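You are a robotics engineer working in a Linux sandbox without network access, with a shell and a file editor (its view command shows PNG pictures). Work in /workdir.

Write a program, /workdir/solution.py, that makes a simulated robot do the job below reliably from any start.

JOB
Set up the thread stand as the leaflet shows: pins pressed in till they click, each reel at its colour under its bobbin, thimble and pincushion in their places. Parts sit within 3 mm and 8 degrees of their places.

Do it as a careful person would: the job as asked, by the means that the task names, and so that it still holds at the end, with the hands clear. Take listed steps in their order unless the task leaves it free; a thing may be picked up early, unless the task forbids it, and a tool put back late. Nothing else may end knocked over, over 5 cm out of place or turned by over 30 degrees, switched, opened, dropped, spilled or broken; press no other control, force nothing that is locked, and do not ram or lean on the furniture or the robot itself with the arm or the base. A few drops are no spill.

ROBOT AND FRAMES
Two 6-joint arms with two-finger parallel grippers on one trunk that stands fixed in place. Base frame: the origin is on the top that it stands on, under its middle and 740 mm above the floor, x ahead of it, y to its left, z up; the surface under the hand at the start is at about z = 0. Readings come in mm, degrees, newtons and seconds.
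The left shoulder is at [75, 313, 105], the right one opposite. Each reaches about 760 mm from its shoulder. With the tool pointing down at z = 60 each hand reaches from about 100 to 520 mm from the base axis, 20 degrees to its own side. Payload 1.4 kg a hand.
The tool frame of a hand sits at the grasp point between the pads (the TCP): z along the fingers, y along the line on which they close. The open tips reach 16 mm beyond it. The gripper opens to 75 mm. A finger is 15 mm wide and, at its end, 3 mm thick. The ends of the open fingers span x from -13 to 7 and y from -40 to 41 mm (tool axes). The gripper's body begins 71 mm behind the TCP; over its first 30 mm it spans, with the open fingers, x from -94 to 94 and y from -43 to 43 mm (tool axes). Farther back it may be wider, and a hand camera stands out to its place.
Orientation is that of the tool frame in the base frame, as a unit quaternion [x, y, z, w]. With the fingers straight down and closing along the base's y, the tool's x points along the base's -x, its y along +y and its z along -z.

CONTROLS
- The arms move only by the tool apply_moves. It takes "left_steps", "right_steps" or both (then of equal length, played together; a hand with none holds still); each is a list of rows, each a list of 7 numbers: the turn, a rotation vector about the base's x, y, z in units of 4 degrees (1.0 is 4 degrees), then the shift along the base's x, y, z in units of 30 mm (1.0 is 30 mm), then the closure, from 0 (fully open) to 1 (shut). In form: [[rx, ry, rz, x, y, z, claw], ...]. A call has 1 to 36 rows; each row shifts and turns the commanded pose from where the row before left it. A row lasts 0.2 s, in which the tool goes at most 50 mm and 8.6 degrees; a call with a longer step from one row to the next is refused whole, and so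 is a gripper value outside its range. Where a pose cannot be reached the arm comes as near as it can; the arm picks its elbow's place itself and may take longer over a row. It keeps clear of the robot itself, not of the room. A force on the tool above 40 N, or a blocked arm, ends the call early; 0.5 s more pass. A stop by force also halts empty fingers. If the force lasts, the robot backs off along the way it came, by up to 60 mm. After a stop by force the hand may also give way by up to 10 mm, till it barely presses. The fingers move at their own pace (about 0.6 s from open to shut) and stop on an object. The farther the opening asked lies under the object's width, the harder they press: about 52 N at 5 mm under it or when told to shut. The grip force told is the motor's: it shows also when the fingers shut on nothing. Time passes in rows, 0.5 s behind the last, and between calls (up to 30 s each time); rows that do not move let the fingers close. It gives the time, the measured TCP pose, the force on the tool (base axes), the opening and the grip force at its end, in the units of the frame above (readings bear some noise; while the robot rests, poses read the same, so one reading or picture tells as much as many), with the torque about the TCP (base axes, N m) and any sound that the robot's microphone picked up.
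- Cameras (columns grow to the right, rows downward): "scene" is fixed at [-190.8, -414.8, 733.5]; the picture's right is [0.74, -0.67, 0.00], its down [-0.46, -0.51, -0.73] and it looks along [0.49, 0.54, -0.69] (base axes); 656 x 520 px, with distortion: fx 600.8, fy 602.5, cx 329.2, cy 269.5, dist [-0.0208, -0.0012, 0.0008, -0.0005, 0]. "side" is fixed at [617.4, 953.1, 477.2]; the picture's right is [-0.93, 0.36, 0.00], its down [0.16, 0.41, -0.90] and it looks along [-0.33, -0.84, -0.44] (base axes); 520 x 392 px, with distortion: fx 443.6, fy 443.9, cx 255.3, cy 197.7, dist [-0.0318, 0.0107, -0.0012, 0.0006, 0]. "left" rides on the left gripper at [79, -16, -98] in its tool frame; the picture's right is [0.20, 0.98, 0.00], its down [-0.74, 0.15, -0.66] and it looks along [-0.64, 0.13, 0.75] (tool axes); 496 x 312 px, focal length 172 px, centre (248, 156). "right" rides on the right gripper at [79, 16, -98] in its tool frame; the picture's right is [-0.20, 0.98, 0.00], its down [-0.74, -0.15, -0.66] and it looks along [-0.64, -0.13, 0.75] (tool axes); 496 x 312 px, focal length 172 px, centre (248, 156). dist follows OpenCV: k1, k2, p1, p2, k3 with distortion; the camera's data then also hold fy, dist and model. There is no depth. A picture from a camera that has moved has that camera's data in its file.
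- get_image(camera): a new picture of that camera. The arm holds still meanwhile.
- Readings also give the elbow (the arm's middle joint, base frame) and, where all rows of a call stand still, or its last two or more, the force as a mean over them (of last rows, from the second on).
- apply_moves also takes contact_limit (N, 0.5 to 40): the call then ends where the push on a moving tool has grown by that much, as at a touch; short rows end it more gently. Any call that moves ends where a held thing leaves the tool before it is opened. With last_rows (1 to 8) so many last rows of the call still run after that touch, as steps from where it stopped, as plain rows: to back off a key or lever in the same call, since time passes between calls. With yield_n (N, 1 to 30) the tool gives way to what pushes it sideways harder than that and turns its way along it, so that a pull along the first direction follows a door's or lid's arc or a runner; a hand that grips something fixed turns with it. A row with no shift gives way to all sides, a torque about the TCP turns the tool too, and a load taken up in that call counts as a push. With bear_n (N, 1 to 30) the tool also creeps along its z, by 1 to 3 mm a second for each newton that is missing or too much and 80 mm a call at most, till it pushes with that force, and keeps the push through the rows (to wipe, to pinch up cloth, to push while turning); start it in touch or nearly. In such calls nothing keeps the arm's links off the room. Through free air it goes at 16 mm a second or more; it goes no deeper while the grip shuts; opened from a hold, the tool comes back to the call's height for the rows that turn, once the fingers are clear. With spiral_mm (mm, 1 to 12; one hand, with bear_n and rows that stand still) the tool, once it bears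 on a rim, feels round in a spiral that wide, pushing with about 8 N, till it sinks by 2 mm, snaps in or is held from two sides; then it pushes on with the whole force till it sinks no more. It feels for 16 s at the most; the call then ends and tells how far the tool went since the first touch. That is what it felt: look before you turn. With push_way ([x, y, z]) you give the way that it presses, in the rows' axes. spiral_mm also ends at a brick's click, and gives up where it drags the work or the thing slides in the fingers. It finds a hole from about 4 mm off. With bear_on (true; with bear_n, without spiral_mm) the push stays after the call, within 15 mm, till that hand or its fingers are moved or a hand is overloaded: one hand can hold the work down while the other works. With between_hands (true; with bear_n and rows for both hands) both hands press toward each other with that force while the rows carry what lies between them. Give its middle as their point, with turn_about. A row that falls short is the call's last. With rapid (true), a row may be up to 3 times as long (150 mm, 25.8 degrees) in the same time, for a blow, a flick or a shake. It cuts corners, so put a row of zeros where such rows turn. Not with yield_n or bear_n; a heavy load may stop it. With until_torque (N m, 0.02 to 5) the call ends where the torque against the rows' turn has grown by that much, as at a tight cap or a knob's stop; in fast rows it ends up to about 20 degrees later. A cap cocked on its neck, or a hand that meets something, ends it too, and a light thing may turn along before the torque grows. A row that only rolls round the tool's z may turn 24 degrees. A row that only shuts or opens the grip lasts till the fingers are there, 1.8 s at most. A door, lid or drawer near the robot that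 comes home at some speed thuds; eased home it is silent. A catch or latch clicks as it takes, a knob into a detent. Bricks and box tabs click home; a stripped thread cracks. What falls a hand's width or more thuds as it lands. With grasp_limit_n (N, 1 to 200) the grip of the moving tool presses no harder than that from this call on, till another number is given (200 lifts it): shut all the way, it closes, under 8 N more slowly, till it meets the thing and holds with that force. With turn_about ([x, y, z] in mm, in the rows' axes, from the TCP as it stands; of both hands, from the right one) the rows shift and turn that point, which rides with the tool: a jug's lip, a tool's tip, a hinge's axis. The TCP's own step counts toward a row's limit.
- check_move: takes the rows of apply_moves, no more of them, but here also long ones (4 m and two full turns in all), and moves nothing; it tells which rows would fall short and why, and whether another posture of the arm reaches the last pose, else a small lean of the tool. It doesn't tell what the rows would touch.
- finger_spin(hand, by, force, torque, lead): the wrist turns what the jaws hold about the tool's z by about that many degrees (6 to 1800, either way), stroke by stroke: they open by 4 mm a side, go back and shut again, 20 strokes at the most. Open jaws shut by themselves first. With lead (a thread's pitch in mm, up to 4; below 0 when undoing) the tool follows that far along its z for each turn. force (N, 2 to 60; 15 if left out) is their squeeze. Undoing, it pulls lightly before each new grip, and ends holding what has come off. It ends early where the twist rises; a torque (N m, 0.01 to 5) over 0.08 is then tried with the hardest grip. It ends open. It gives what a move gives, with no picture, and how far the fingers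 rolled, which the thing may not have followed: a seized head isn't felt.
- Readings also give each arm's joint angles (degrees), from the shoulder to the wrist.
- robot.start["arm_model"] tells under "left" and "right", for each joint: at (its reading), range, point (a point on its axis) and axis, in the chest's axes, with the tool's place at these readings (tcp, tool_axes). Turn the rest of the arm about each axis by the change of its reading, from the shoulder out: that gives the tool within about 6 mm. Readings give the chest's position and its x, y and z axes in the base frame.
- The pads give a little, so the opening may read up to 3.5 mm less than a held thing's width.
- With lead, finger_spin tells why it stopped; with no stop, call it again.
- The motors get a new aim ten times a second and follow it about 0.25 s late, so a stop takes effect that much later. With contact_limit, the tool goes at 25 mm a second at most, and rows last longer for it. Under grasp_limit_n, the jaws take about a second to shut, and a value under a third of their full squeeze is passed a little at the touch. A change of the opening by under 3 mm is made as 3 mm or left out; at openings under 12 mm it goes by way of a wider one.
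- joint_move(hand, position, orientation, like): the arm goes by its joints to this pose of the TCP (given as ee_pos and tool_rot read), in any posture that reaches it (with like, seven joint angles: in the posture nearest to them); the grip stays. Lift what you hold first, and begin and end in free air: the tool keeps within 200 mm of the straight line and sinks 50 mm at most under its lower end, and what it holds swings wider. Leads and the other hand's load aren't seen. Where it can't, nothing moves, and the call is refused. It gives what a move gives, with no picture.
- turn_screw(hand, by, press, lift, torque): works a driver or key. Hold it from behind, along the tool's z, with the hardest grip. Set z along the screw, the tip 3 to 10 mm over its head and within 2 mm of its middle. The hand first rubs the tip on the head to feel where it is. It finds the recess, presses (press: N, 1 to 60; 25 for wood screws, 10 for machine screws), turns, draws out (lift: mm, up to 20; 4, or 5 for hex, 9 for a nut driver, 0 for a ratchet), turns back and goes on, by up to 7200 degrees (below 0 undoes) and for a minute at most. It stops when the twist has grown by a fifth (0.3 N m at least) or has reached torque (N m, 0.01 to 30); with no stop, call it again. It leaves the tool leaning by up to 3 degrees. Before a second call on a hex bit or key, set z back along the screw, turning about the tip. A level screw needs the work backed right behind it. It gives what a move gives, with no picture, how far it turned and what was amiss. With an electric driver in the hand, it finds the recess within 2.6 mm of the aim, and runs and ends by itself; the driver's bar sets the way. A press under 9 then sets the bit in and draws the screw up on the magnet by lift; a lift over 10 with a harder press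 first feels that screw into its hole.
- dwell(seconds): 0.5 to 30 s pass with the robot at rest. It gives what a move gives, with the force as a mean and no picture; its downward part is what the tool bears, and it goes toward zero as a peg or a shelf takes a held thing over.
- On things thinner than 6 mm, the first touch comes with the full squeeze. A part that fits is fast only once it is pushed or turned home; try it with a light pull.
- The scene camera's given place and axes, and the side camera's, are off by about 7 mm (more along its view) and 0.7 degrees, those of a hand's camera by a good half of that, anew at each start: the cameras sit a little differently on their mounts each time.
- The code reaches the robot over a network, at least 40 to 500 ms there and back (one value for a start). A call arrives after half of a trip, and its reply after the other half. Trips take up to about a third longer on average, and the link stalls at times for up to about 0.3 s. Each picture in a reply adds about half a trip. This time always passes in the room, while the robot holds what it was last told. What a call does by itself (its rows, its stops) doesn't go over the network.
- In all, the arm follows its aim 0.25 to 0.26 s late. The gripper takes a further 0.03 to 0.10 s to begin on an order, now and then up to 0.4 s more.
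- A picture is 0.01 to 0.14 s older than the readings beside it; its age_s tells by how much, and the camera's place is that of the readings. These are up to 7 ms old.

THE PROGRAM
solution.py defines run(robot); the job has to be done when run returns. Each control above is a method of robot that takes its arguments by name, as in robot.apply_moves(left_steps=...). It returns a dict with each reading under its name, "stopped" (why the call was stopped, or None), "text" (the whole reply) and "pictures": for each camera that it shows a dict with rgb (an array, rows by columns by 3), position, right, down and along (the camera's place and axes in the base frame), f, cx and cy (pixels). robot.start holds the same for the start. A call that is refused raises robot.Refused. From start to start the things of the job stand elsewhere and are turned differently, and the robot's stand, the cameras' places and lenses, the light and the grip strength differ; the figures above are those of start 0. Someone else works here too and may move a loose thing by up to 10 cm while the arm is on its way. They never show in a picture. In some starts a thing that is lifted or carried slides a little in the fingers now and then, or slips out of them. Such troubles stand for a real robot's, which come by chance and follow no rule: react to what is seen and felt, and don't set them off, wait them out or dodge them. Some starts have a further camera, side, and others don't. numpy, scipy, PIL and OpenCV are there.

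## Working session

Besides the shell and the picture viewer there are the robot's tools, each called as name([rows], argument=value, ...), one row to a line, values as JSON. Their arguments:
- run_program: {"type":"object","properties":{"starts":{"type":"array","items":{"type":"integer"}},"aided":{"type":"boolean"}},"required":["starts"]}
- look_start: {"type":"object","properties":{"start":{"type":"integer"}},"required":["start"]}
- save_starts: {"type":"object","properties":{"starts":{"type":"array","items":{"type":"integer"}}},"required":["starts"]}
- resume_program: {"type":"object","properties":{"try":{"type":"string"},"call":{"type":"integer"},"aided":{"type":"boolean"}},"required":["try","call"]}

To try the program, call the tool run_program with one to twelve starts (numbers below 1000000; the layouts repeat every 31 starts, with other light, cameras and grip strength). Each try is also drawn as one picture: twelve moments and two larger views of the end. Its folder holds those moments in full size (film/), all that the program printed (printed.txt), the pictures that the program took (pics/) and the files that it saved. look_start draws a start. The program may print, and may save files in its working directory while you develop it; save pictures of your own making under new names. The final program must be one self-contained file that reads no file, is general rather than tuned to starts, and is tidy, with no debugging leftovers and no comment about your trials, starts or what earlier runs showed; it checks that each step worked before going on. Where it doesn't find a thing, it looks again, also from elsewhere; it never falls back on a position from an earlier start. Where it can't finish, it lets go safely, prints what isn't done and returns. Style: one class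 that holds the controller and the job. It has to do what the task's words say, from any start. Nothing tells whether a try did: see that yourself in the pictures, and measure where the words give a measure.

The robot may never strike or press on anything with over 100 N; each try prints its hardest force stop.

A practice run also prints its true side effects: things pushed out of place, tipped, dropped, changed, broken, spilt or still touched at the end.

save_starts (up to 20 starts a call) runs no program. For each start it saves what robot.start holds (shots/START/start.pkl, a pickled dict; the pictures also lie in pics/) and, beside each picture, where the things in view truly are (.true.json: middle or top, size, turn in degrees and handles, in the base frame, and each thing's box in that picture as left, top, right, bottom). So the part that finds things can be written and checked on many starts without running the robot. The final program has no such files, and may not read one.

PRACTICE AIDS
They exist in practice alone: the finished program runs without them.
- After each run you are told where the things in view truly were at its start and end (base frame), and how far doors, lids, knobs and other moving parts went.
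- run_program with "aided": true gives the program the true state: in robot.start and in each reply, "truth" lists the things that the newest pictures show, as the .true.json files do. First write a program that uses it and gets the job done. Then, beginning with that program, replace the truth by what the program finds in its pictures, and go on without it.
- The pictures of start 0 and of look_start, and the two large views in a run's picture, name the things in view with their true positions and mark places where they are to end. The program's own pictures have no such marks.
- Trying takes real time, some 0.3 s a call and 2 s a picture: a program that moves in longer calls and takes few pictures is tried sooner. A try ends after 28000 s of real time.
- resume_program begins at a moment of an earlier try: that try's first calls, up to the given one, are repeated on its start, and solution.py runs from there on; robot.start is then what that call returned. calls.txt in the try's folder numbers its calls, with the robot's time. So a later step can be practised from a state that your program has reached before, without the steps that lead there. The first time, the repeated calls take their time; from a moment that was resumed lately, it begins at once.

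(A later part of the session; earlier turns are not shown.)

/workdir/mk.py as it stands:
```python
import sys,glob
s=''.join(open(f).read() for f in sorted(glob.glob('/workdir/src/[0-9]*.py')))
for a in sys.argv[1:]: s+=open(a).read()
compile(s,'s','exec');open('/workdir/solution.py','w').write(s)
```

```bash
cd /workdir && cat src/5_job.py
```

```text
    # ---------------------------------------------------------------- finding everything

    def park(self, hand, work=(0, 0)):
        """Rests an arm clear of a place of work. The other arm goes first if it is in the way."""
        goal, other = self.parking(hand, work), other_than(hand)
        if np.abs(self.true_joints(hand) - goal).max() > 6 * DEG:
            path = self.clearance(hand, goal[None], FULL_GAP)[0] > 4 and self.path_to(hand, goal)
            if path:
                self.drive(hand, path)
            else:
                self.note("other first", other)
                self.travel(other, self.parking(other))
                self.travel(hand, goal)

    def fixed_views(self):
        return [self.view_of(name, self.robot.get_image(camera=name)["pictures"][name]) for name in self.cameras]

    def survey(self):
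        """Finds the furniture with the fixed cameras, then looks around with both hands."""
        views = [self.view_of(name, self.robot.start["pictures"][name]) for name in self.cameras]
        for hand in SIDES:
            self.get_in_step(hand)
            self.look(hand)
            start = self.true_joints(hand)
            self.drive(hand, np.linspace(start, start - [0, 22 * DEG, 0, 0, 0, 0], 9)[1:])
            self.travel(hand, FOLDED)
        views += self.fixed_views()
        for hand, side in SIDES.items():
            self.travel(hand, FOLDED - [20 * side * DEG, 0, 0, 0, 0, 0])
        views += self.fixed_views()
        self.find_furniture(views, [self.stand, self.leaflet, self.holder])
        fixed, views = views, views + self.look_around()
        if sum(dot.sightings > 0 for dot in self.dots) < 4:
            self.find_furniture(views, [self.stand])
            views = fixed + self.look_around()
        self.find_furniture([view for view in views if view.name in self.cameras], [self.leaflet])
        self.find_furniture(views, [self.holder])
        for view in fixed:
            self.see(view)

    def look_around(self, sought=None):
        """Looks over the table with both hands and the fixed cameras, or until a sought thing is seen."""
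        views = []
        for hand in SIDES:
            self.park(hand)
        for hand in SIDES:
            views += [self.look(name) for name in self.cameras if sought]
            for lookout in LOOKOUTS:
                if any(sought in view.seen for view in views):
                    return views
                views += self.look_from(hand, *lookout)
            self.park(hand)
        return views + [self.look(name) for name in self.cameras]

    def look_for(self, things):
        """Looks from several sides where some things should be. Gives those that are not to be seen."""
        for view in self.views_of(self.middle_of(things[0])) if things else ():
            things = [thing for thing in things if thing not in view.seen]
            if not things:
                break
        return things

    def views_of(self, place):
        """Takes pictures of a place from several sides, one whenever it is asked for."""
        for hand in sorted(SIDES, key=lambda name: length(place - shoulder(name))):
            x, y, _ = (place - shoulder(hand)) * [1, SIDES[hand], 0]
            out = np.hypot(x, y)
            for yaw in (0, 70, -70) if out < 650 else ():
                yield from self.look_from(hand, np.arctan2(y, x) / DEG, np.clip(out - 20, 200, 380), yaw,
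                                          np.clip(out / 10 - 20, 8, 25))

    def look_from(self, hand, bearing, out, yaw, tilt):
        """Looks from high over the table, if the hand can get there."""
        arm, bearing, yaw = self.arms[hand], bearing * SIDES[hand] * DEG, yaw * SIDES[hand] * DEG
        self.park(other_than(hand))
        if not arm.load:
            arm.opening = FULL_GAP
        for height in (185, 170, 155):
            place = shoulder(hand) + [out * np.cos(bearing), out * np.sin(bearing), height]
            joints = self.posture(hand, place, attitude(bearing + yaw, tilt * DEG))
            if self.leeway(hand, joints) > 2 * DEG:
                if self.clearance(hand, joints[None], max(arm.gap, arm.opening), load=arm.load) > 18:
                    if not self.attempt(self.travel, hand, joints):
                        return [self.look(hand)]
                break
        return []

    def find_again(self, frame):
        """Finds the stand or the holder after it has been moved."""
        self.loosen(frame, 40, 10 * DEG)
        self.find_furniture(self.look_around(), [frame])
        for thing in self.things:
            if thing.frame is frame:
                thing.misses = 0
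        for name in self.cameras:
            self.look(name)

    # ---------------------------------------------------------------- taking

    def see_load(self, view, thing):
        """Measures how the held thing sits in the fingers, also after it has slid in them.

        A pin looks alike all along its length, so how far it has slid is left to the touch.
        """
        (place, tool), grip = view.tool, thing.grip
        foot, axis, slack = place + tool @ grip.foot, tool @ grip.axis, np.diag(grip.slack) @ np.kron(np.eye(2), tool.T)
        clear = self.clear_of(view, thing, foot, axis, *self.solids())
        best = self.fit(view, thing, foot, axis, clear, slack, place) or Record(support=0)
        if best.support < 0.6 and thing.kind != "pin":
            fits = [self.fit(view, thing, foot - slide * UP, axis, clear, 2 * slack, place) 
                    for slide in span(-6, max(18, thing.height - 12), 3)]
            slid = max(filter(None, fits), key=lambda fit: fit.support, default=best)
            if slid.support > max(best.support + 0.2, 0.55):
                self.note("slid", thing.foot, thing.axis, (slid.foot - place) @ tool, slid.axis @ tool, best.support, slid.support)
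                best, grip.foot, grip.axis = slid, (slid.foot - place) @ tool, slid.axis @ tool
        self.note("load", best.support and best.amounts, best.support)
        if best.support > 0.45:
            thing.foot, thing.axis = (best.foot - place) @ tool, best.axis @ tool

    def above(self, plan, rise):
        """The place of the TCP at some height on its way down to a thing."""
        return self.pose_of(plan.thing)[0] - plan.tool @ plan.hold + rise * plan.way

    def approach(self, plan, slack):
        """Brings the open hand over a thing, if the robot lets it go on from there with some slack to all sides."""
        hand, thing = plan.hand, plan.thing
        foot, axis = self.pose_of(thing)
        places = [self.above(plan, share * self.lift(thing, axis)) for share in (1, 0.7, 0.45, 0.2)]
        places += [self.above(plan, 0) + slack * np.r_[aside, -0.4] for aside in ((1, 0), (0, 1), (-1, 0), (0, -1))]
        postures = self.posture(hand, np.array(places), plan.tool)
        work = np.r_[foot[:2], self.floor_under(thing, foot, axis)]
        if not self.clearance(hand, postures[:4], plan.gap, work, None, [thing]).min() > 1:
            return False
        self.park(other_than(hand), foot)
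        if abs(self.arms[hand].opening - plan.gap) > 3:
            self.set_gap(hand, plan.gap)
        path = self.path_to(hand, postures[0], postures[1:])
        if path:
            thing.tried.append((hand, plan.tool, foot))
            self.drive(hand, path)
        return bool(path)

    def descend(self, plan):
        """Lowers the hand to the thing under it. Tells if it did, which it does not if the plan no longer fits."""
        thing, hand, tool = plan.thing, plan.hand, plan.tool
        planned, sightings = self.pose_of(thing), thing.sightings
        self.look(hand, thing)
        foot, axis = self.pose_of(thing)
        if not thing.misses and (length(foot - planned[0]) > 6 or length(axis - planned[1]) > 8 * DEG):
            thing.tried.pop()
            return False
        require(thing.misses < 2, "it is not where it was seen")
        high = min(self.lift(thing, axis) - 6, thing.height + 6 - GRIPS[thing.kind][1] * axis[2])
        for rise in (high, 0 if plan.gap else 6):
            for _ in range(3):
                with contextlib.suppress(RuntimeError):
                    self.glide(hand, self.above(plan, rise), tool)
                    self.trim(hand, plan.hold, self.above(plan, rise), tool, 1.2)
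                require(not self.bumped, f"the {hand} arm has met something")
                self.look(hand, thing if rise == high else None)
                off = length(self.above(plan, rise) - self.tool_pose(hand)[0])
                self.note("take", rise, thing.misses, self.above(plan, rise) - self.tool_pose(hand)[0])
                faint = thing.sightings > sightings and thing.kind in ("pin", "thimble")
                require(rise < high or not thing.misses or faint, "it is not where it was seen")
                require(length(self.pose_of(thing)[0] - foot) < 6, "it has been moved")
                if off < (3.5 if rise else 1.6):
                    break
            require(off < 6, "the fingers do not get to it")
        return True

    def drag(self, plan):
        """Takes a light hold of the thing at the fingers and slides it to where it has more room."""
        thing, hand, foot = plan.thing, plan.hand, self.pose_of(plan.thing)[0]
        place = self.above(plan, 0)
        if plan.gap:
            self.set_gap(hand, 0, 4)
            self.note("soft", self.arms[hand].gap, self.tool_pose(hand)[0] - place)
        else:
            for place in place - span(0, 6, 1.5)[:, None] * UP:
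                self.glide(hand, place, plan.tool, 2, True)
                if self.tool_pose(hand)[0][2] > place[2] + 2:
                    break
        steps = turn(2, YAWS)[:, None, :, 0] * span(0, 55, 5)[:, None]
        joints = np.nan_to_num(self.posture(hand, place + steps, plan.tool))
        room = prism_distance((foot + steps)[..., None, :], self.solids([thing])[1], flat=True).min(-1)
        clear = np.array([self.clearance(hand, path, plan.gap, foot, None, [thing]) for path in joints])
        score = np.minimum(room, 50).mean(1) + 2 * np.minimum(clear, 8).mean(1)
        best = np.argmax(np.where(self.leeway(hand, joints).min(1) > 0, score, -np.inf))
        self.note("drag", steps[best, -1], room[best].round(), clear[best].round())
        self.leave_loose(thing, foot + steps[best, -1] / 2, UP, 15)
        self.drive(hand, joints[best], True)
        self.note("pulled", self.tool_pose(hand)[0] + plan.tool @ plan.hold - foot, self.reply[f"{hand}_ft_force"])
        self.set_gap(hand, plan.gap)
        self.glide(hand, self.tool_pose(hand)[0] + 35 * backing(plan.tool, 0.45), plan.tool, touching=True)
        self.look(hand, thing)
        self.note("dragged", foot, self.pose_of(thing)[0], thing.misses)

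    def take(self, plan):
        """Picks up the thing between the fingers."""
        thing, hand, arm = plan.thing, plan.hand, self.arms[plan.hand]
        self.set_gap(hand, 0)
        self.note("shut", arm.gap)
        if not 0.75 * GRIPS[thing.kind][0] - 1.2 < arm.gap < GRIPS[thing.kind][0] + 1.5:
            thing.fallen = True
            require(False, "the fingers missed it")
        (foot, axis), (place, tool) = self.pose_of(thing), self.tool_pose(hand)
        thing.hand, thing.done, thing.misses, arm.load = hand, False, 0, thing
        thing.foot, thing.axis = self.foot_first(thing, (foot - place) @ tool * [1, 0, 1], unit(axis @ tool * [1, 0, 1]))
        thing.grip = Record(foot=thing.foot, axis=thing.axis, up=tool[2], tries=0,
                            slack=GRIP_SLACK * (1 if standing(axis) else 2))
        self.glide(hand, place + self.lift(thing, axis) * plan.way, tool, 4)
        self.look(hand)
        thing.tried.pop()

    # ---------------------------------------------------------------- placing

    def offset(self, thing, seat):
        """Where a thing's foot is, counted from its seat."""
        return self.pose_of(thing)[0] - self.in_frame(seat.frame, seat.point)

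    def stance_at(self, thing, seat):
        """The best tool axes with which the held thing goes onto a seat, or None."""
        up = thing.axis if seat.upright else thing.grip.up
        cost, tools = self.seatings(thing.hand, thing, thing.foot[None], up[None], seat)
        self.note("stance", cost.min(), tools[0, cost.argmin()][:, 0], tools[0, cost.argmin()][:, 2])
        return tools[0, cost.argmin()] if np.isfinite(cost).any() else None

    def carry(self, thing, seat, tool):
        """Takes the held thing to over a seat."""
        foot = self.in_frame(seat.frame, seat.point)
        thing.tried.append((thing.hand, tool, foot))
        self.park(other_than(thing.hand), foot)
        self.travel(thing.hand, self.posture(thing.hand, foot + seat.rise * UP - tool @ thing.foot, tool))

    def check_stand(self, hand):
        """Looks at the stand from close by. If it is not where it was, finds it anew and breaks off."""
        for doubt in (0, 15):
            self.loosen(self.stand, doubt, 0.5 * doubt * DEG)
            view = self.look(hand)
            if sum(mark.frame is self.stand for mark in view.seen) > 1:
                return view
        self.recover(hand)
        self.find_again(self.stand)
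        raise RuntimeError("the stand has been moved")

    def move_foot(self, thing, seat, offset, tool, touching=False):
        """Brings the held thing's foot to an offset from its seat."""
        tool = uprighting(tool @ thing.axis) @ tool if seat.upright else tool
        place = self.in_frame(seat.frame, seat.point) + offset - tool @ thing.foot
        self.glide(thing.hand, place, tool, 2.5 if length(offset - self.offset(thing, seat)) < 20 else 5, touching)
        if not touching:
            self.trim(thing.hand, thing.foot, place, tool, 0.35 * seat.play + 0.2)
        return self.offset(thing, seat)

    def press_home(self, thing, seat):
        """Presses a pin harder and harder while it is in its hole. Tells whether it has clicked."""
        hand, start, self.heard = thing.hand, self.offset(thing, seat), ""
        for force, highest in ((10, 9.5), (16, 6), (22, 4), (28, 0)):
            self.drive(hand, [self.true_joints(hand)] * 6, True, force * np.array([0.4, 0.6, 0.8, 1, 1, 1]))
            reached = self.offset(thing, seat)
            self.note("press", force, reached, self.reply[f"{hand}_ft_force"], self.heard)
            slid = reached[2] < -9 or length((reached - start)[:2]) > 9
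            if "snap" in self.heard or slid or reached[2] > highest:
                break
        self.drive(hand, [self.true_joints(hand)] * 4, True, force * np.array([0.5, 0.2, 0, 0]))
        if "snap" in self.heard:
            return True
        thing.grip.tries += slid
        require(not slid, "it has slid in the fingers")
        return False

    def enter(self, thing, seat, tool):
        """Dabs for the seat's opening, each time where it is likeliest to be, and pushes the thing home."""
        hand, spots = thing.hand, grid(span(-6, 6, 0.4), span(-6, 6, 0.4), [0])
        sight = unit(tool @ (thing.foot - camera_mount(hand)[0])) * [1, 1, 0]
        errors = length(spots - 0.45 * np.outer(spots @ sight, sight))
        chance = np.exp(-0.5 * (errors / 0.9) ** 2) + 0.03 * np.exp(-0.5 * (errors / 2.7) ** 2)

        def finds(places):
            return 0.92 / (1 + (length(places[..., None, :2] - spots[:, :2]) / seat.play) ** 6)

        for _ in range(10):
            aim = spots[np.argmax(finds(spots) @ chance)]
            for _ in range(3):
                self.move_foot(thing, seat, aim + (seat.entry + 4) * UP, tool)
                view = self.check_stand(hand)
                off = self.offset(thing, seat)
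                self.note("hover", aim, off, self.pose_of(thing)[1] / DEG, [t.name for t in view.seen if t.frame is seat.frame].__len__())
                require(thing.kind == "pin" or length((off - aim)[:2]) < 7, "something is in its way")
                if length((off - aim)[:2]) < 0.5 * seat.play + 0.3 or off[2] > seat.entry + 6:
                    break
            touch = self.move_foot(thing, seat, aim + (seat.entry - 6.5) * UP, tool, True)
            self.note("dab", touch, self.reply[f"{hand}_ft_force"])
            if touch[2] > seat.entry + 2.5:
                thing.grip.foot = thing.grip.foot - thing.grip.axis * (touch[2] - seat.entry)
                thing.foot = thing.foot - thing.axis * (touch[2] - seat.entry)
            elif thing.kind == "pin":
                if self.press_home(thing, seat):
                    return
            elif touch[2] < seat.entry - 3:
                middle = np.average(spots, 0, chance * finds(touch))
                down = self.move_foot(thing, seat, middle - 0.5 * UP, tool, True)
                self.note("down", down, self.reply[f"{hand}_ft_force"])
                require(length(down[:2]) < 6, "it went down beside its seat")
                if down[2] < max(4, seat.entry - 9):
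                    return
            chance *= 1 - finds(touch) * (touch[2] <= seat.entry + 2.5)
            self.move_foot(thing, seat, self.offset(thing, seat) * [1, 1, 0] + (seat.entry + 5) * UP, tool, True)
        require(False, "it does not go in")

    def put(self, thing, seat, tool):
        """Seats the held thing on the stand and lets go of it."""
        self.loosen(self.stand, 0.3, 0.1 * DEG)
        self.carry(thing, seat, tool)
        self.check_stand(thing.hand)
        thing.grip.tries += 1
        self.enter(thing, seat, tool)
        self.note("seated", self.offset(thing, seat), self.tool_pose(thing.hand)[1][:, 0], self.state[self.stand.slot][2] / DEG)
        if thing.kind == "pin":
            self.leave_seated(thing, seat)
            self.let_go(thing, seat.rise)
        else:
            self.suppose(seat)
            self.let_go(thing, seat.rise)
            self.confirm([seat])

    @staticmethod
    def leave_seated(thing, seat):
        thing.frame, thing.foot, thing.axis, thing.tried, seat.thing = seat.frame, seat.point, UP, [], thing
        thing.done, thing.fallen = True, False

    def suppose(self, seat):
        """Notes that a thing should be on its seat, but has yet to be seen there."""
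        self.leave_loose(seat.choices[0], self.in_frame(seat.frame, seat.point), UP, 5)

    def confirm(self, seats):
        """Counts loose things as seated if they are seen on their seats, and as lost if they are not to be seen."""
        things = [seat.choices[0] for seat in seats]
        missing = self.look_for([thing for thing in things if self.spread_of(thing.own, self.spread) > 3])
        for thing, seat in zip(things, seats):
            self.note("confirm", thing.name, thing in missing, self.offset(thing, seat), self.spread_of(thing.own, self.spread))
            if thing in missing:
                self.lose(thing)
            elif self.on_seat(thing, seat):
                self.leave_seated(thing, seat)
            else:
                thing.fallen = True

    def on_seat(self, thing, seat):
        return standing(thing.axis) and length(self.offset(thing, seat)) < 6

    def lose(self, thing):
        """Notes that a thing has fallen from where it was."""
        self.leave_loose(thing, self.pose_of(thing)[0] * [1, 1, 0], UP, 40)
        thing.hand, thing.own.known, thing.tried, thing.fallen = None, False, [], True

    def spot_at(self, thing, spot, upright):
        """A place on the table for the held thing, as a seat."""
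        height = 0 if upright else -self.floor_under(thing, np.zeros(3), uprighting(thing.grip.up) @ thing.axis)
        place, axes = self.frame_pose(self.stand)
        return Record(frame=self.stand, point=(spot * [1, 1, 0] + height * UP - place) @ axes, entry=0, rise=40,
                      upright=upright)

    def set_aside(self, thing, goal):
        """Sets the held thing down on a clear spot, upright if it can, from where it can go on to its goal."""
        options, thing.detours = [], thing.detours + 1
        for upright in (True, False)[thing.kind == "pin":]:
            for spot in self.free_spots(thing.hand, self.in_frame(goal.frame, goal.point)):
                seat = self.spot_at(thing, spot, upright)
                tool = self.stance_at(thing, seat)
                if tool is not None:
                    onward = self.plans(thing, self.in_frame(seat.frame, seat.point), tool @ thing.axis, goal)
                    options.append((onward[0].cost if onward else np.inf, seat, tool))
                    if options[-1][0] < 12:
                        break
            if options:
                break
        require(options, "there is no room to set it down")
        _, seat, tool = min(options, key=lambda option: option[0])
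        self.carry(thing, seat, tool)
        self.look(thing.hand)
        self.set_down(thing, seat, tool)

    def set_down(self, thing, seat=None, tool=None):
        """Lowers the held thing until it rests, on a seat or else right under the hand, and lets go of it."""
        if not seat:
            seat, tool = self.spot_at(thing, self.pose_of(thing)[0], False), self.tool_pose(thing.hand)[1]
        for height in span(self.offset(thing, seat)[2] - 8, -3, 7):
            if self.move_foot(thing, seat, height * UP, tool, True)[2] > height + 4:
                break
        foot, axis = self.pose_of(thing)
        axis = UP if axis[2] > 0.9 else inclined(axis, PIN_SLOPE * (thing.kind == "pin"))
        self.leave_loose(thing, foot - self.floor_under(thing, foot, axis) * UP, axis, 3)
        self.let_go(thing, seat.rise)

    def leave_loose(self, thing, foot, axis, spread):
        """Notes that a thing rests somewhere by itself."""
        middle = foot + axis * thing.height / 2
        self.set_frame(thing.own, [middle[0], middle[1], 0], [spread, spread, DEG])
        thing.frame, thing.axis, thing.done, thing.misses = thing.own, axis, False, 0
        thing.foot = foot - middle * [1, 1, 0]

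    def let_go(self, thing, rise):
        """Opens the fingers, raises them clear and looks at the thing."""
        hand, arm = thing.hand, self.arms[thing.hand]
        thing.hand, arm.load, thing.misses = None, None, 0
        self.set_gap(hand, arm.gap + 13)
        place, tool = self.tool_pose(hand)
        self.glide(hand, place + rise * UP, tool, 6)
        view = self.look(hand, thing)
        self.note("placed", thing.name, thing in view.seen, thing.misses)
        return view
```

```bash
cd /workdir && cat src/6_work.py
```

```text
    # ---------------------------------------------------------------- the job

    def seat_at(self, choices, surface, base=None):
        """A place on the stand for one of some things. It may rest on what another seat holds."""
        kind = choices[0].kind
        height, entry, play = FITS[kind]
        return Record(choices=choices, base=base, thing=None, trouble="an earlier step is not done", frame=self.stand,
                      point=surface + height * UP, entry=entry, play=play, upright=True,
                      rise=max(entry + 16, SIZES[kind][1] + 9 - GRIPS[kind][1]))

    @staticmethod
    def filled(seat):
        return seat.thing is not None and seat.thing.done

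    def attempt(self, step, *arguments):
        """Runs a step. If it breaks off, brings the hands into a safe state and gives the trouble."""
        try:
            return step(*arguments)
        except (RuntimeError, self.robot.Refused) as trouble:
            self.note("TROUBLE", str(trouble)[:200], self.reply["stopped"], self.heard)
            self.loosen(self.stand, 2, 0.5 * DEG)
            for hand in SIDES:
                try:
                    self.recover(hand)
                except (RuntimeError, self.robot.Refused) as more:
                    self.note("MORE", str(more)[:200])
            return str(trouble)

    def recover(self, hand):
        """Takes stock of what a hand holds and raises it clear."""
        arm = self.arms[hand]
        self.get_in_step(hand)
        if arm.load and not self.has(hand, arm.load):
            self.lose(arm.load)
            arm.load = None
            self.take_readings(self.robot.dwell(seconds=3))
        if not arm.load and arm.opening == 0:
            self.set_gap(hand, arm.gap + 16)
        place, tool = self.tool_pose(hand)
        options = []
        for way in (backing(tool, run) for run in ((0,) if arm.load else (0, 0.6, 1.5))):
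            places = place + span(0, 90, 10)[:, None] * unit(way)
            joints = self.posture(hand, places, tool)
            count = max(np.cumprod(self.leeway(hand, joints) > 0).sum(), 1)
            clear = np.minimum(self.clearance(hand, joints[:count], arm.gap, load=arm.load), 14).round()
            best = clear.argmax()
            options.append((clear[best] + 3 * (clear[:best + 1].min() - clear[0]), places[best]))
        goal = max(options, key=lambda option: option[0])[1]
        if goal[2] > place[2]:
            self.glide(hand, goal, tool, touching=True)

    def find(self, thing):
        """Searches for a thing: first where it was, then all over the table, then for it lying anyhow."""
        if not thing.fallen:
            if not thing.frame.known or self.look_for([thing]):
                self.look_around(thing)
            if thing.frame.known and not thing.misses:
                return
        known, thing.searches = thing.frame.known or thing.fallen, thing.searches + 1
        self.lose(thing)
        if not (known and self.look_closely(thing)) and self.track_down(thing, self.look_around()):
            self.look_closely(thing)
        thing.searches *= not thing.frame.known

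    def look_closely(self, thing):
        views = [*itertools.islice(self.views_of(self.middle_of(thing)), 3), *map(self.look, self.cameras)]
        return self.track_down(thing, views)

    def fetch(self, choices, seat):
        """Picks up one of some things, a fallen one or else the handiest, by a hold that suits the seat."""
        if any(thing.frame is self.holder and thing.misses > 1 for thing in choices):
            self.find_again(self.holder)
        for thing in choices:
            if (not thing.frame.known or thing.misses > 1) and thing.searches < 4:
                self.find(thing)
        choices = sorted((thing for thing in choices if thing.frame.known), key=lambda thing: not thing.fallen)
        require(choices, "it is not to be seen")
        if choices[0].kind != "pin" and self.on_seat(choices[0], seat):
            self.suppose(seat)
            self.confirm([seat])
            return
        plans = []
        for thing in choices:
            plans += self.plans(thing, *self.pose_of(thing), seat)
            if any(plan.cost < 1 + 19 * thing.fallen for plan in plans):
                break
        if not any(plan.cost < DRAG_COST for plan in plans):
            plans += self.drags(choices[0])
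        plan = self.first_allowed(plans)
        if not plan:
            self.look_for(choices[:1])
            require(False, "no hand can take it")
        self.note("plan", plan.thing.name, plan.cost, plan.hand, plan.tool[:, 2], plan.way, plan.gap, *self.pose_of(plan.thing))
        if self.descend(plan):
            (self.drag if plan.drags else self.take)(plan)

    def first_allowed(self, plans):
        """Approaches by the best plan that the robot allows, and gives it."""
        return next((plan for slack, count in ((5, 12), (1, 50)) for plan in self.varied(plans, count)
                     if self.approach(plan, slack)), None)

    def advance(self, seat):
        """Brings a thing to a seat, or a step nearer to it. A grip that has failed is made anew."""
        if not self.held():
            self.fetch([thing for thing in seat.choices if not thing.done], seat)
        for thing in self.held():
            tool = self.stance_at(thing, seat)
            if tool is None or thing.grip.tries > (thing.kind == "pin"):
                self.set_aside(thing, seat)
            else:
                self.put(thing, seat, tool)

    def held(self):
        return [arm.load for arm in self.arms.values() if arm.load]

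    def fill(self, seat):
        """Works on a seat until it is filled or the tries are used up, and ends with empty hands."""
        for _ in range(6):
            if not self.filled(seat):
                seat.trouble = self.attempt(self.advance, seat) or "it did not get to its seat"
        for _ in range(3):
            for thing in self.held():
                self.attempt(self.set_aside, thing, seat)
        for thing in self.held():
            self.attempt(self.set_down, thing)

    def work(self):
        """Does the job in the leaflet's order, and prints what could not be done."""
        pins = [self.seat_at(self.pins, hole) for hole in HOLES]
        reels = [self.seat_at([reel], *rest) for reel, *rest in zip(self.reels, HOLES, pins)]
        bobbins = [self.seat_at([bobbin], *rest) for bobbin, *rest in zip(self.bobbins, HOLES, reels)]
        others = [self.seat_at([self.thimble], PEG), self.seat_at([self.cushion], RECESS)]
        self.survey()
        for _ in range(2):
            for seat in pins * 2 + reels * 2 + bobbins * 2 + others * 2:
                if not self.held() and (seat.base is None or self.filled(seat.base)):
                    self.fill(seat)
            seated = [seat for seat in bobbins + others if self.filled(seat)]
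            for seat in seated:
                self.suppose(seat)
            if not self.attempt(self.confirm, seated) and all(map(self.filled, seated)):
                break
        for hand in SIDES:
            self.attempt(self.park, hand)
        for seat in pins + reels + bobbins + others:
            if not self.filled(seat):
                print(f"Not done: {seat.choices[0].name if len(seat.choices) == 1 else 'a pin'}: {seat.trouble}")

    def note(self, *words):
        pass


def run(robot):
    ThreadStandJob(robot).work()
```

```bash
cd /workdir && python mk.py src/dev.py && cat tmp/x_drop0.py && echo ------- && cat tmp/x_drop.py && cat lib/dev.py | head -70 && df -h /workdir | tail -1
```

```text
class Drop(Dev):
    """Test harness: lets go of things on the way to their seats and photographs where they end."""
    carrying=0
    def drive(s, hand, path, touching=False, push=0.0):
        arm=s.arms[hand];t=arm.load
        if t and s.carrying and s.todrop:
            k=int(len(path)*s.rng.uniform(.35,1.05))
            super().drive(hand,path[:max(k,2)])
            s.note('DROP',t.name,*s.pose_of(t));s.place=s.pose_of(t)[0];s.gone=t
            s.set_gap(hand,arm.gap+2.5);s.set_gap(hand,0)
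            require(False,'dropped')
        super().drive(hand,path,touching,push)
    def carry(s,thing,seat,tool):
        foot=s.in_frame(seat.frame,seat.point);s.park(other_than(thing.hand),foot)
        s.carrying=seat.entry
        try: super().carry(thing,seat,tool)
        finally: s.carrying=0
    def discover(s,view):
        keep=s.parts;s.parts=[t for t in keep if not t.fallen]
        try: super().discover(view)
        finally: s.parts=keep
    def drop(s,seat):
        s.todrop,s.gone=True,None
        for _ in range(3):
            if not s.gone: s.attempt(s.advance,seat)
        s.todrop=False
        if s.gone:
            s.note('LOOK')
            for v in itertools.islice(s.views_of(s.place),3): pass
            for n in s.cameras: s.look(n)
    def main(s):
        s.rng=np.random.default_rng(int(abs(s.robot.start['left_ee_pos'][0])*10));s.todrop=False
        pins = [s.seat_at(s.pins, hole) for hole in HOLES]
        reels = [s.seat_at([reel], *rest) for reel, *rest in zip(s.reels, HOLES, pins)]
        bobbins = [s.seat_at([bobbin], *rest) for bobbin, *rest in zip(s.bobbins, HOLES, reels)]
        others = [s.seat_at([s.thimble], PEG), s.seat_at([s.cushion], RECESS)]
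        s.survey()
        if MODE==0:
            for k,seat in enumerate(pins):
                (s.fill if k in(0,3) else s.drop)(seat)
            return
        for seat in pins: s.fill(seat)
        for k,seat in enumerate(reels): (s.fill if k in(0,1,3) else s.drop)(seat)
        for k in (0,1,3): s.drop(bobbins[k])
        for seat in others: s.drop(seat)
MODE=0
def run(robot): Drop(robot).go()
-------

class Drop(Dev):
    """Test harness: lets go of things on the way to their seats, once each."""
    dropped=()
    def drive(s, hand, path, touching=False, push=0.0):
        arm=s.arms[hand];t=arm.load
        if t and getattr(s,'carrying',0) and t.name not in s.dropped and len(path)>5 and s.rng.random()<RATE[t.kind]:
            s.dropped+=(t.name,);k=int(len(path)*s.rng.uniform(.35,1.05))
            super().drive(hand,path[:max(k,2)])
            s.note('DROP',t.name,*s.pose_of(t))
            s.set_gap(hand,arm.gap+2.5);s.set_gap(hand,0)
            require(False,'dropped')
        super().drive(hand,path,touching,push)
    def carry(s,thing,seat,tool):
        s.carrying=seat.entry
        try: super().carry(thing,seat,tool)
        finally: s.carrying=0
    def main(s):
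        s.rng=np.random.default_rng(int(abs(s.robot.start['left_ee_pos'][0])*10));s.work()
RATE=dict(pin=.7,reel=.35,bobbin=.35,thimble=.6,pincushion=.6)
def run(robot): Drop(robot).go()
import sys,glob,pickle,json,time,os
sys.path[:0]=['/workdir/lib','/workdir/tmp']
def source(): return ''.join(open(f).read() for f in sorted(glob.glob('/workdir/src/[0-9]*.py')))
if not os.path.exists('/workdir/tmp/sol.py') or open('/workdir/tmp/sol.py').read()!=source(): open('/workdir/tmp/sol%d'%os.getpid(),'w').write(source());os.replace('/workdir/tmp/sol%d'%os.getpid(),'/workdir/tmp/sol.py')
from sol import *
from cam import show
from tr import truth
np.set_printoptions(precision=2,suppress=True,linewidth=170)
def poly(im,px,s,col,o=(0,0)):
    px=px[np.isfinite(px[:,0])]
    if len(px)>2: cv2.polylines(im,[np.round(cv2.convexHull(((px-o+.5)*s-.5).astype(np.float32))*16).astype(np.int32)],True,col,1,cv2.LINE_AA,4)
def draw(J,v,s=1,box=None,solids=True):
    im=np.clip(v.image,0,255).astype(np.uint8);m=v.arms.copy()
    for f in v.fingers.values(): m|=f
    o=np.array(box[:2] if box else (0,0))
    if box: im=im[box[1]:box[3],box[0]:box[2]];m=m[box[1]:box[3],box[0]:box[2]]
    im=cv2.resize(im,None,fx=s,fy=s,interpolation=cv2.INTER_CUBIC);m=cv2.resize(m,im.shape[1::-1],interpolation=cv2.INTER_NEAREST)
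    cv2.drawContours(im,cv2.findContours(m,cv2.RETR_LIST,cv2.CHAIN_APPROX_NONE)[0],-1,(255,128,0),1)
    if solids:
      for ow,so in zip(*J.solids(J.parts)): poly(im,project(v,prism_corners(so)),s,(0,200,255),o)
    for t in J.things:
        if t.frame.known or t.hand:
            seen=any(t is u for u in getattr(v,'seen',[]))
            for _,_,px in J.outline(v,t,*J.pose_of(t)): poly(im,px,s,(0,255,0) if seen else (255,0,255) if t.hand else (255,0,0),o)
    return im
def tname(t): return {'reel':f'{t.colour} cotton reel','bobbin':f'{t.colour} wound bobbin','pincushion':'red pincushion','thimble':'steel thimble'}.get(t.kind)
def rundir(n): return '/workdir/runs/'+(n if 'start' in n else n.replace('_','_start'))
def snaps(run,calls=None,names=None):
    d=rundir(run)
    files=sorted([f for f in glob.glob(d+'/pics/*.png') if not os.path.basename(f).startswith('000_')],key=lambda f:int(os.path.basename(f).split('_')[0]))
    gi=[int(l.split()[0]) for l in open(d+'/calls.txt') if 'get_image' in l];fmap=dict(zip(gi[::-1],files[::-1]))
    with open(d+'/snaps.pkl','rb') as f:
        while True:
            try: n,name,pic,st,tr=pickle.load(f)
            except Exception: return
            if calls is not None and n not in calls or names and name not in names: continue
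            fn=fmap.get(n,'') if n else f'{d}/pics/000_{name}.png'
            if not os.path.exists(fn): continue
            pic['rgb']=cv2.imread(fn)[...,::-1].copy()
            J=ThreadStandJob.__new__(ThreadStandJob);J.__dict__=st;J.n=n;J.truth=tr
            J.robot=Record(get_image=lambda camera,p=pic:{'pictures':{camera:p}},n=n)
            yield J,name,pic
def logof(run): return pickle.load(open(rundir(run)+'/log.pkl','rb'))
/dev/vda        252G  6.5G   75G   8% /
```

run_program(starts=[98,105,109,110,111,112], aided=true)

```text
start 98: the program ran to its end; ended at 1154 s after 658 calls; force stops 0; side effects: none; picture: runs/032_start98/film.png
truly, at the start (base frame, mm): thread stand middle [364.0, 127.0, 24.0], turned -43.0 degrees; red cotton reel middle [662.0, 195.0, 21.0], turned -28.0 degrees; red wound bobbin middle [-94.0, 15.0, 6.0], turned 125.0 degrees; yellow cotton reel middle [619.0, 282.0, 21.0], turned -14.0 degrees; yellow wound bobbin middle [28.0, -73.0, 6.0], turned 91.0 degrees; green cotton reel middle [706.0, 316.0, 21.0], turned -19.0 degrees; green wound bobbin middle [136.0, 245.0, 6.0], turned 179.0 degrees; blue cotton reel middle [513.0, 217.0, 21.0], turned -101.0 degrees; blue wound bobbin middle [131.0, -38.0, 6.0], turned -152.0 degrees; purple cotton reel middle [601.0, 221.0, 21.0], turned -63.0 degrees; purple wound bobbin middle [175.0, 114.0, 6.0], turned -143.0 degrees; pink cotton reel middle [650.0, 454.0, 21.0], turned 161.0 degrees; pink wound bobbin middle [141.0, 86.0, 6.0], turned -109.0 degrees; steel thimble middle [468.0, 265.0, 11.0], turned 14.0 degrees; red pincushion middle [467.0, 454.0, 19.0], turned -107.0 degrees; brass reel pin middle [296.0, 0.0, 48.0], turned -143.0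 degrees
truly, at the end (base frame, mm): thread stand middle [364.0, 127.0, 24.0], turned -43.0 degrees; red cotton reel middle [265.0, 175.0, 47.0], turned -59.0 degrees; red wound bobbin middle [266.0, 177.0, 74.0], turned 152.0 degrees; yellow cotton reel middle [311.0, 131.0, 47.0], turned -51.0 degrees; yellow wound bobbin middle [310.0, 131.0, 74.0], turned 31.0 degrees; green cotton reel middle [359.0, 85.0, 47.0], turned -49.0 degrees; green wound bobbin middle [359.0, 86.0, 74.0], turned -130.0 degrees; blue cotton reel middle [314.0, 229.0, 71.0], turned -111.0 degrees; blue wound bobbin middle [314.0, 228.0, 98.0], turned -86.0 degrees; purple cotton reel middle [362.0, 185.0, 71.0], turned -78.0 degrees; purple wound bobbin middle [363.0, 185.0, 98.0], turned -105.0 degrees; pink cotton reel middle [410.0, 141.0, 71.0], turned 115.0 degrees; pink wound bobbin middle [409.0, 141.0, 98.0], turned -62.0 degrees; steel thimble middle [410.0, 33.0, 35.0], turned -16.0 degrees; red pincushion middle [459.0, 88.0, 57.0], turned -154.0 degrees; brass reel pin middle [409.0, 140.0, 74.0], turned -114.0 degrees

start 105: the program ran to its end; ended at 1252 s after 746 calls; force stops 0; side effects: none; picture: runs/032_start105/film.png
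truly, at the start (base frame, mm): thread stand middle [241.0, 7.0, 24.0], turned 86.0 degrees; red cotton reel middle [358.0, 307.0, 21.0], turned -134.0 degrees; red wound bobbin middle [147.0, -335.0, 6.0], turned 12.0 degrees; yellow cotton reel middle [422.0, 251.0, 21.0], turned -74.0 degrees; yellow wound bobbin middle [266.0, -372.0, 6.0], turned -85.0 degrees; green cotton reel middle [440.0, 323.0, 21.0], turned -109.0 degrees; green wound bobbin middle [94.0, -59.0, 6.0], turned -162.0 degrees; blue cotton reel middle [158.0, 200.0, 21.0], turned 105.0 degrees; blue wound bobbin middle [196.0, -201.0, 6.0], turned -86.0 degrees; purple cotton reel middle [379.0, 169.0, 21.0], turned 68.0 degrees; purple wound bobbin middle [250.0, -311.0, 6.0], turned -2.0 degrees; pink cotton reel middle [377.0, 368.0, 21.0], turned -20.0 degrees; pink wound bobbin middle [360.0, -73.0, 6.0], turned 173.0 degrees; steel thimble middle [110.0, 111.0, 11.0], turned -113.0 degrees; red pincushion middle [191.0, 280.0, 19.0], turned -130.0 degrees; brass reel pin middle [355.0, -241.0, 48.0], turned -108.0 degrees
truly, at the end (base frame, mm): thread stand middle [241.0, 7.0, 24.0], turned 86.0 degrees; red cotton reel middle [268.0, -100.0, 47.0], turned 158.0 degrees; yellow cotton reel middle [273.0, -34.0, 47.0], turned -112.0 degrees; green cotton reel middle [276.0, 30.0, 47.0], turned -160.0 degrees; green wound bobbin middle [276.0, 30.0, 74.0], turned -131.0 degrees; blue cotton reel middle [194.0, -96.0, 71.0], turned 53.0 degrees; blue wound bobbin middle [193.0, -95.0, 98.0], turned -47.0 degrees; purple cotton reel middle [199.0, -30.0, 71.0], turned 24.0 degrees; purple wound bobbin middle [198.0, -31.0, 98.0], turned 75.0 degrees; pink cotton reel middle [203.0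, 34.0, 71.0], turned -105.0 degrees; pink wound bobbin middle [203.0, 34.0, 98.0], turned -156.0 degrees; steel thimble middle [284.0, 103.0, 35.0], turned -97.0 degrees; red pincushion middle [211.0, 106.0, 57.0], turned 158.0 degrees; brass reel pin middle [203.0, 34.0, 74.0], turned -42.0 degrees; brass reel pin middle [198.0, -30.0, 74.0], turned -49.0 degrees; brass reel pin middle [194.0, -95.0, 73.0], turned -48.0 degrees

start 109: the program ran to its end; ended at 1200 s after 707 calls; force stops 0; side effects: none; picture: runs/032_start109/film.png
truly, at the start (base frame, mm): thread stand middle [315.0, -5.0, 24.0], turned 177.0 degrees; red cotton reel middle [330.0, 169.0, 21.0], turned -118.0 degrees; red wound bobbin middle [324.0, -263.0, 6.0], turned -163.0 degrees; yellow cotton reel middle [250.0, 287.0, 21.0], turned -115.0 degrees; yellow wound bobbin middle [233.0, -335.0, 6.0], turned 99.0 degrees; green cotton reel middle [484.0, 326.0, 21.0], turned 79.0 degrees; green wound bobbin middle [190.0, -318.0, 6.0], turned 33.0 degrees; blue cotton reel middle [252.0, 165.0, 21.0], turned 28.0 degrees; blue wound bobbin middle [340.0, -195.0, 6.0], turned 141.0 degrees; purple cotton reel middle [346.0, 292.0, 21.0], turned 118.0 degrees; purple wound bobbin middle [212.0, -173.0, 6.0], turned 45.0 degrees; pink cotton reel middle [125.0, 395.0, 21.0], turned -176.0 degrees; pink wound bobbin middle [163.0, -147.0, 6.0], turned -14.0 degrees; steel thimble middle [58.0, 123.0, 11.0], turned -122.0 degrees; red pincushion middle [160.0, 289.0, 19.0], turned -60.0 degrees; brass reel pin middle [404.0, -214.0, 48.0], turned -95.0 degrees
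truly, at the end (base frame, mm): thread stand middle [315.0, -5.0, 24.0], turned 177.0 degrees; red cotton reel middle [422.0, 24.0, 47.0], turned -154.0 degrees; red wound bobbin middle [422.0, 25.0, 74.0], turned -125.0 degrees; yellow cotton reel middle [358.0, 28.0, 47.0], turned 140.0 degrees; yellow wound bobbin middle [359.0, 28.0, 74.0], turned 176.0 degrees; green cotton reel middle [292.0, 31.0, 47.0], turned -19.0 degrees; green wound bobbin middle [292.0, 31.0, 74.0], turned 123.0 degrees; blue cotton reel middle [417.0, -51.0, 71.0], turned 1.0 degrees; blue wound bobbin middle [418.0, -51.0, 98.0], turned 156.0 degrees; purple cotton reel middle [354.0, -47.0, 71.0], turned 64.0 degrees; purple wound bobbin middle [353.0, -47.0, 98.0], turned 50.0 degrees; pink cotton reel middle [287.0, -44.0, 71.0], turned -123.0 degrees; pink wound bobbin middle [289.0, -45.0, 98.0], turned 2.0 degrees; steel thimble middle [219.0, 38.0, 35.0], turned -144.0 degrees; red pincushion middle [217.0, -36.0, 57.0], turned 143.0 degrees; brass reel pin middle [422.0, 24.0, 50.0], turned -71.0 degrees

start 110: the program ran to its end; ended at 1419 s after 745 calls; force stops 0; side effects: none; picture: runs/032_start110/film.png
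truly, at the start (base frame, mm): thread stand middle [258.0, -180.0, 24.0], turned 91.0 degrees; red cotton reel middle [441.0, 141.0, 21.0], turned -3.0 degrees; red wound bobbin middle [102.0, -631.0, 6.0], turned -58.0 degrees; yellow cotton reel middle [348.0, 64.0, 21.0], turned -86.0 degrees; yellow wound bobbin middle [282.0, -598.0, 6.0], turned -42.0 degrees; green cotton reel middle [513.0, 179.0, 21.0], turned 30.0 degrees; green wound bobbin middle [108.0, -365.0, 6.0], turned 134.0 degrees; blue cotton reel middle [256.0, 0.0, 21.0], turned 5.0 degrees; blue wound bobbin middle [150.0, -422.0, 6.0], turned -61.0 degrees; purple cotton reel middle [459.0, -148.0, 21.0], turned -161.0 degrees; purple wound bobbin middle [196.0, -430.0, 6.0], turned 67.0 degrees; pink cotton reel middle [227.0, 135.0, 21.0], turned 167.0 degrees; pink wound bobbin middle [274.0, -391.0, 6.0], turned 80.0 degrees; steel thimble middle [98.0, -101.0, 11.0], turned 154.0 degrees; red pincushion middle [115.0, 82.0, 19.0], turned -78.0 degrees; brass reel pin middle [384.0, -333.0, 48.0], turned -96.0 degrees
truly, at the end (base frame, mm): thread stand middle [258.0, -180.0, 24.0], turned 91.0 degrees; red cotton reel middle [294.0, -283.0, 47.0], turned -48.0 degrees; red wound bobbin middle [293.0, -284.0, 74.0], turned 27.0 degrees; yellow cotton reel middle [292.0, -219.0, 47.0], turned -125.0 degrees; yellow wound bobbin middle [293.0, -219.0, 74.0], turned 23.0 degrees; green cotton reel middle [292.0, -153.0, 47.0], turned 0.0 degrees; green wound bobbin middle [291.0, -153.0, 74.0], turned -36.0 degrees; blue cotton reel middle [219.0, -286.0, 71.0], turned -54.0 degrees; blue wound bobbin middle [219.0, -286.0, 98.0], turned 27.0 degrees; purple cotton reel middle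 [219.0, -221.0, 71.0], turned -167.0 degrees; purple wound bobbin middle [220.0, -221.0, 98.0], turned 142.0 degrees; pink cotton reel middle [218.0, -156.0, 71.0], turned 138.0 degrees; pink wound bobbin middle [218.0, -156.0, 98.0], turned 141.0 degrees; steel thimble middle [294.0, -82.0, 35.0], turned 132.0 degrees; red pincushion middle [220.0, -84.0, 57.0], turned -109.0 degrees; brass reel pin middle [293.0, -284.0, 50.0], turned -88.0 degrees

start 111: the program ran to its end; ended at 1632 s after 857 calls; force stops 0; side effects: none; picture: runs/032_start111/film.png
truly, at the start (base frame, mm): thread stand middle [253.0, 186.0, 24.0], turned -3.0 degrees; red cotton reel middle [370.0, 540.0, 21.0], turned 149.0 degrees; red wound bobbin middle [92.0, -142.0, 6.0], turned 13.0 degrees; yellow cotton reel middle [401.0, 468.0, 21.0], turned -39.0 degrees; yellow wound bobbin middle [197.0, -129.0, 6.0], turned 117.0 degrees; green cotton reel middle [331.0, 648.0, 21.0], turned -41.0 degrees; green wound bobbin middle [103.0, -16.0, 6.0], turned 126.0 degrees; blue cotton reel middle [152.0, 402.0, 21.0], turned 81.0 degrees; blue wound bobbin middle [205.0, -58.0, 6.0], turned -166.0 degrees; purple cotton reel middle [329.0, 434.0, 21.0], turned 78.0 degrees; purple wound bobbin middle [214.0, -8.0, 6.0], turned -108.0 degrees; pink cotton reel middle [254.0, 654.0, 21.0], turned -51.0 degrees; pink wound bobbin middle [280.0, 17.0, 6.0], turned -98.0 degrees; steel thimble middle [167.0, 332.0, 11.0], turned 17.0 degrees; red pincushion middle [179.0, 536.0, 19.0], turned -71.0 degrees; brass reel pin middle [346.0, 8.0, 48.0], turned -75.0 degrees
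truly, at the end (base frame, mm): thread stand middle [253.0, 186.0, 24.0], turned -3.0 degrees; red cotton reel middle [147.0, 158.0, 47.0], turned 57.0 degrees; red wound bobbin middle [148.0, 156.0, 74.0], turned 69.0 degrees; yellow cotton reel middle [211.0, 154.0, 47.0], turned -121.0 degrees; yellow wound bobbin middle [212.0, 154.0, 74.0], turned 148.0 degrees; green cotton reel middle [276.0, 152.0, 47.0], turned -140.0 degrees; green wound bobbin middle [275.0, 152.0, 74.0], turned 173.0 degrees; blue cotton reel middle [150.0, 231.0, 71.0], turned 28.0 degrees; blue wound bobbin middle [150.0, 231.0, 98.0], turned -122.0 degrees; purple cotton reel middle [214.0, 227.0, 71.0], turned 25.0 degrees; purple wound bobbin middle [214.0, 226.0, 98.0], turned -70.0 degrees; pink cotton reel middle [280.0, 225.0, 71.0], turned -133.0 degrees; pink wound bobbin middle [279.0, 225.0, 98.0], turned -68.0 degrees; steel thimble middle [349.0, 143.0, 35.0], turned -80.0 degrees; red pincushion middle [352.0, 219.0, 57.0], turned -154.0 degrees; brass reel pin middle [147.0, 157.0, 50.0], turned -91.0 degrees

start 112: the program ran to its end; ended at 1162 s after 703 calls; force stops 0; side effects: none; picture: runs/032_start112/film.png
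truly, at the start (base frame, mm): thread stand middle [280.0, 208.0, 24.0], turned 154.0 degrees; red cotton reel middle [412.0, 367.0, 21.0], turned 17.0 degrees; red wound bobbin middle [95.0, -150.0, 6.0], turned -122.0 degrees; yellow cotton reel middle [194.0, 394.0, 21.0], turned 130.0 degrees; yellow wound bobbin middle [192.0, -158.0, 6.0], turned -50.0 degrees; green cotton reel middle [467.0, 612.0, 21.0], turned 162.0 degrees; green wound bobbin middle [80.0, 71.0, 6.0], turned 133.0 degrees; blue cotton reel middle [331.0, 390.0, 21.0], turned -45.0 degrees; blue wound bobbin middle [181.0, 52.0, 6.0], turned -79.0 degrees; purple cotton reel middle [362.0, 480.0, 21.0], turned -176.0 degrees; purple wound bobbin middle [134.0, -28.0, 6.0], turned 26.0 degrees; pink cotton reel middle [309.0, 523.0, 21.0], turned 87.0 degrees; pink wound bobbin middle [248.0, 40.0, 6.0], turned -108.0 degrees; steel thimble middle [280.0, 442.0, 11.0], turned 126.0 degrees; red pincushion middle [130.0, 445.0, 19.0], turned -98.0 degrees; brass reel pin middle [390.0, -31.0, 48.0], turned -122.0 degrees
truly, at the end (base frame, mm): thread stand middle [280.0, 208.0, 24.0], turned 154.0 degrees; red cotton reel middle [389.0, 193.0, 47.0], turned 32.0 degrees; red wound bobbin middle [389.0, 193.0, 74.0], turned -90.0 degrees; yellow cotton reel middle [331.0, 221.0, 47.0], turned 99.0 degrees; yellow wound bobbin middle [331.0, 221.0, 74.0], turned 11.0 degrees; green cotton reel middle [271.0, 249.0, 47.0], turned 141.0 degrees; green wound bobbin middle [273.0, 250.0, 74.0], turned -166.0 degrees; blue cotton reel middle [357.0, 126.0, 71.0], turned -89.0 degrees; blue wound bobbin middle [356.0, 126.0, 98.0], turned -49.0 degrees; purple cotton reel middle [298.0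, 155.0, 71.0], turned 122.0 degrees; purple wound bobbin middle [298.0, 155.0, 98.0], turned 71.0 degrees; pink cotton reel middle [241.0, 183.0, 71.0], turned 26.0 degrees; pink wound bobbin middle [241.0, 183.0, 98.0], turned -85.0 degrees; steel thimble middle [210.0, 285.0, 35.0], turned 112.0 degrees; red pincushion middle [176.0, 218.0, 57.0], turned 160.0 degrees; brass reel pin middle [389.0, 192.0, 50.0], turned -90.0 degrees
```

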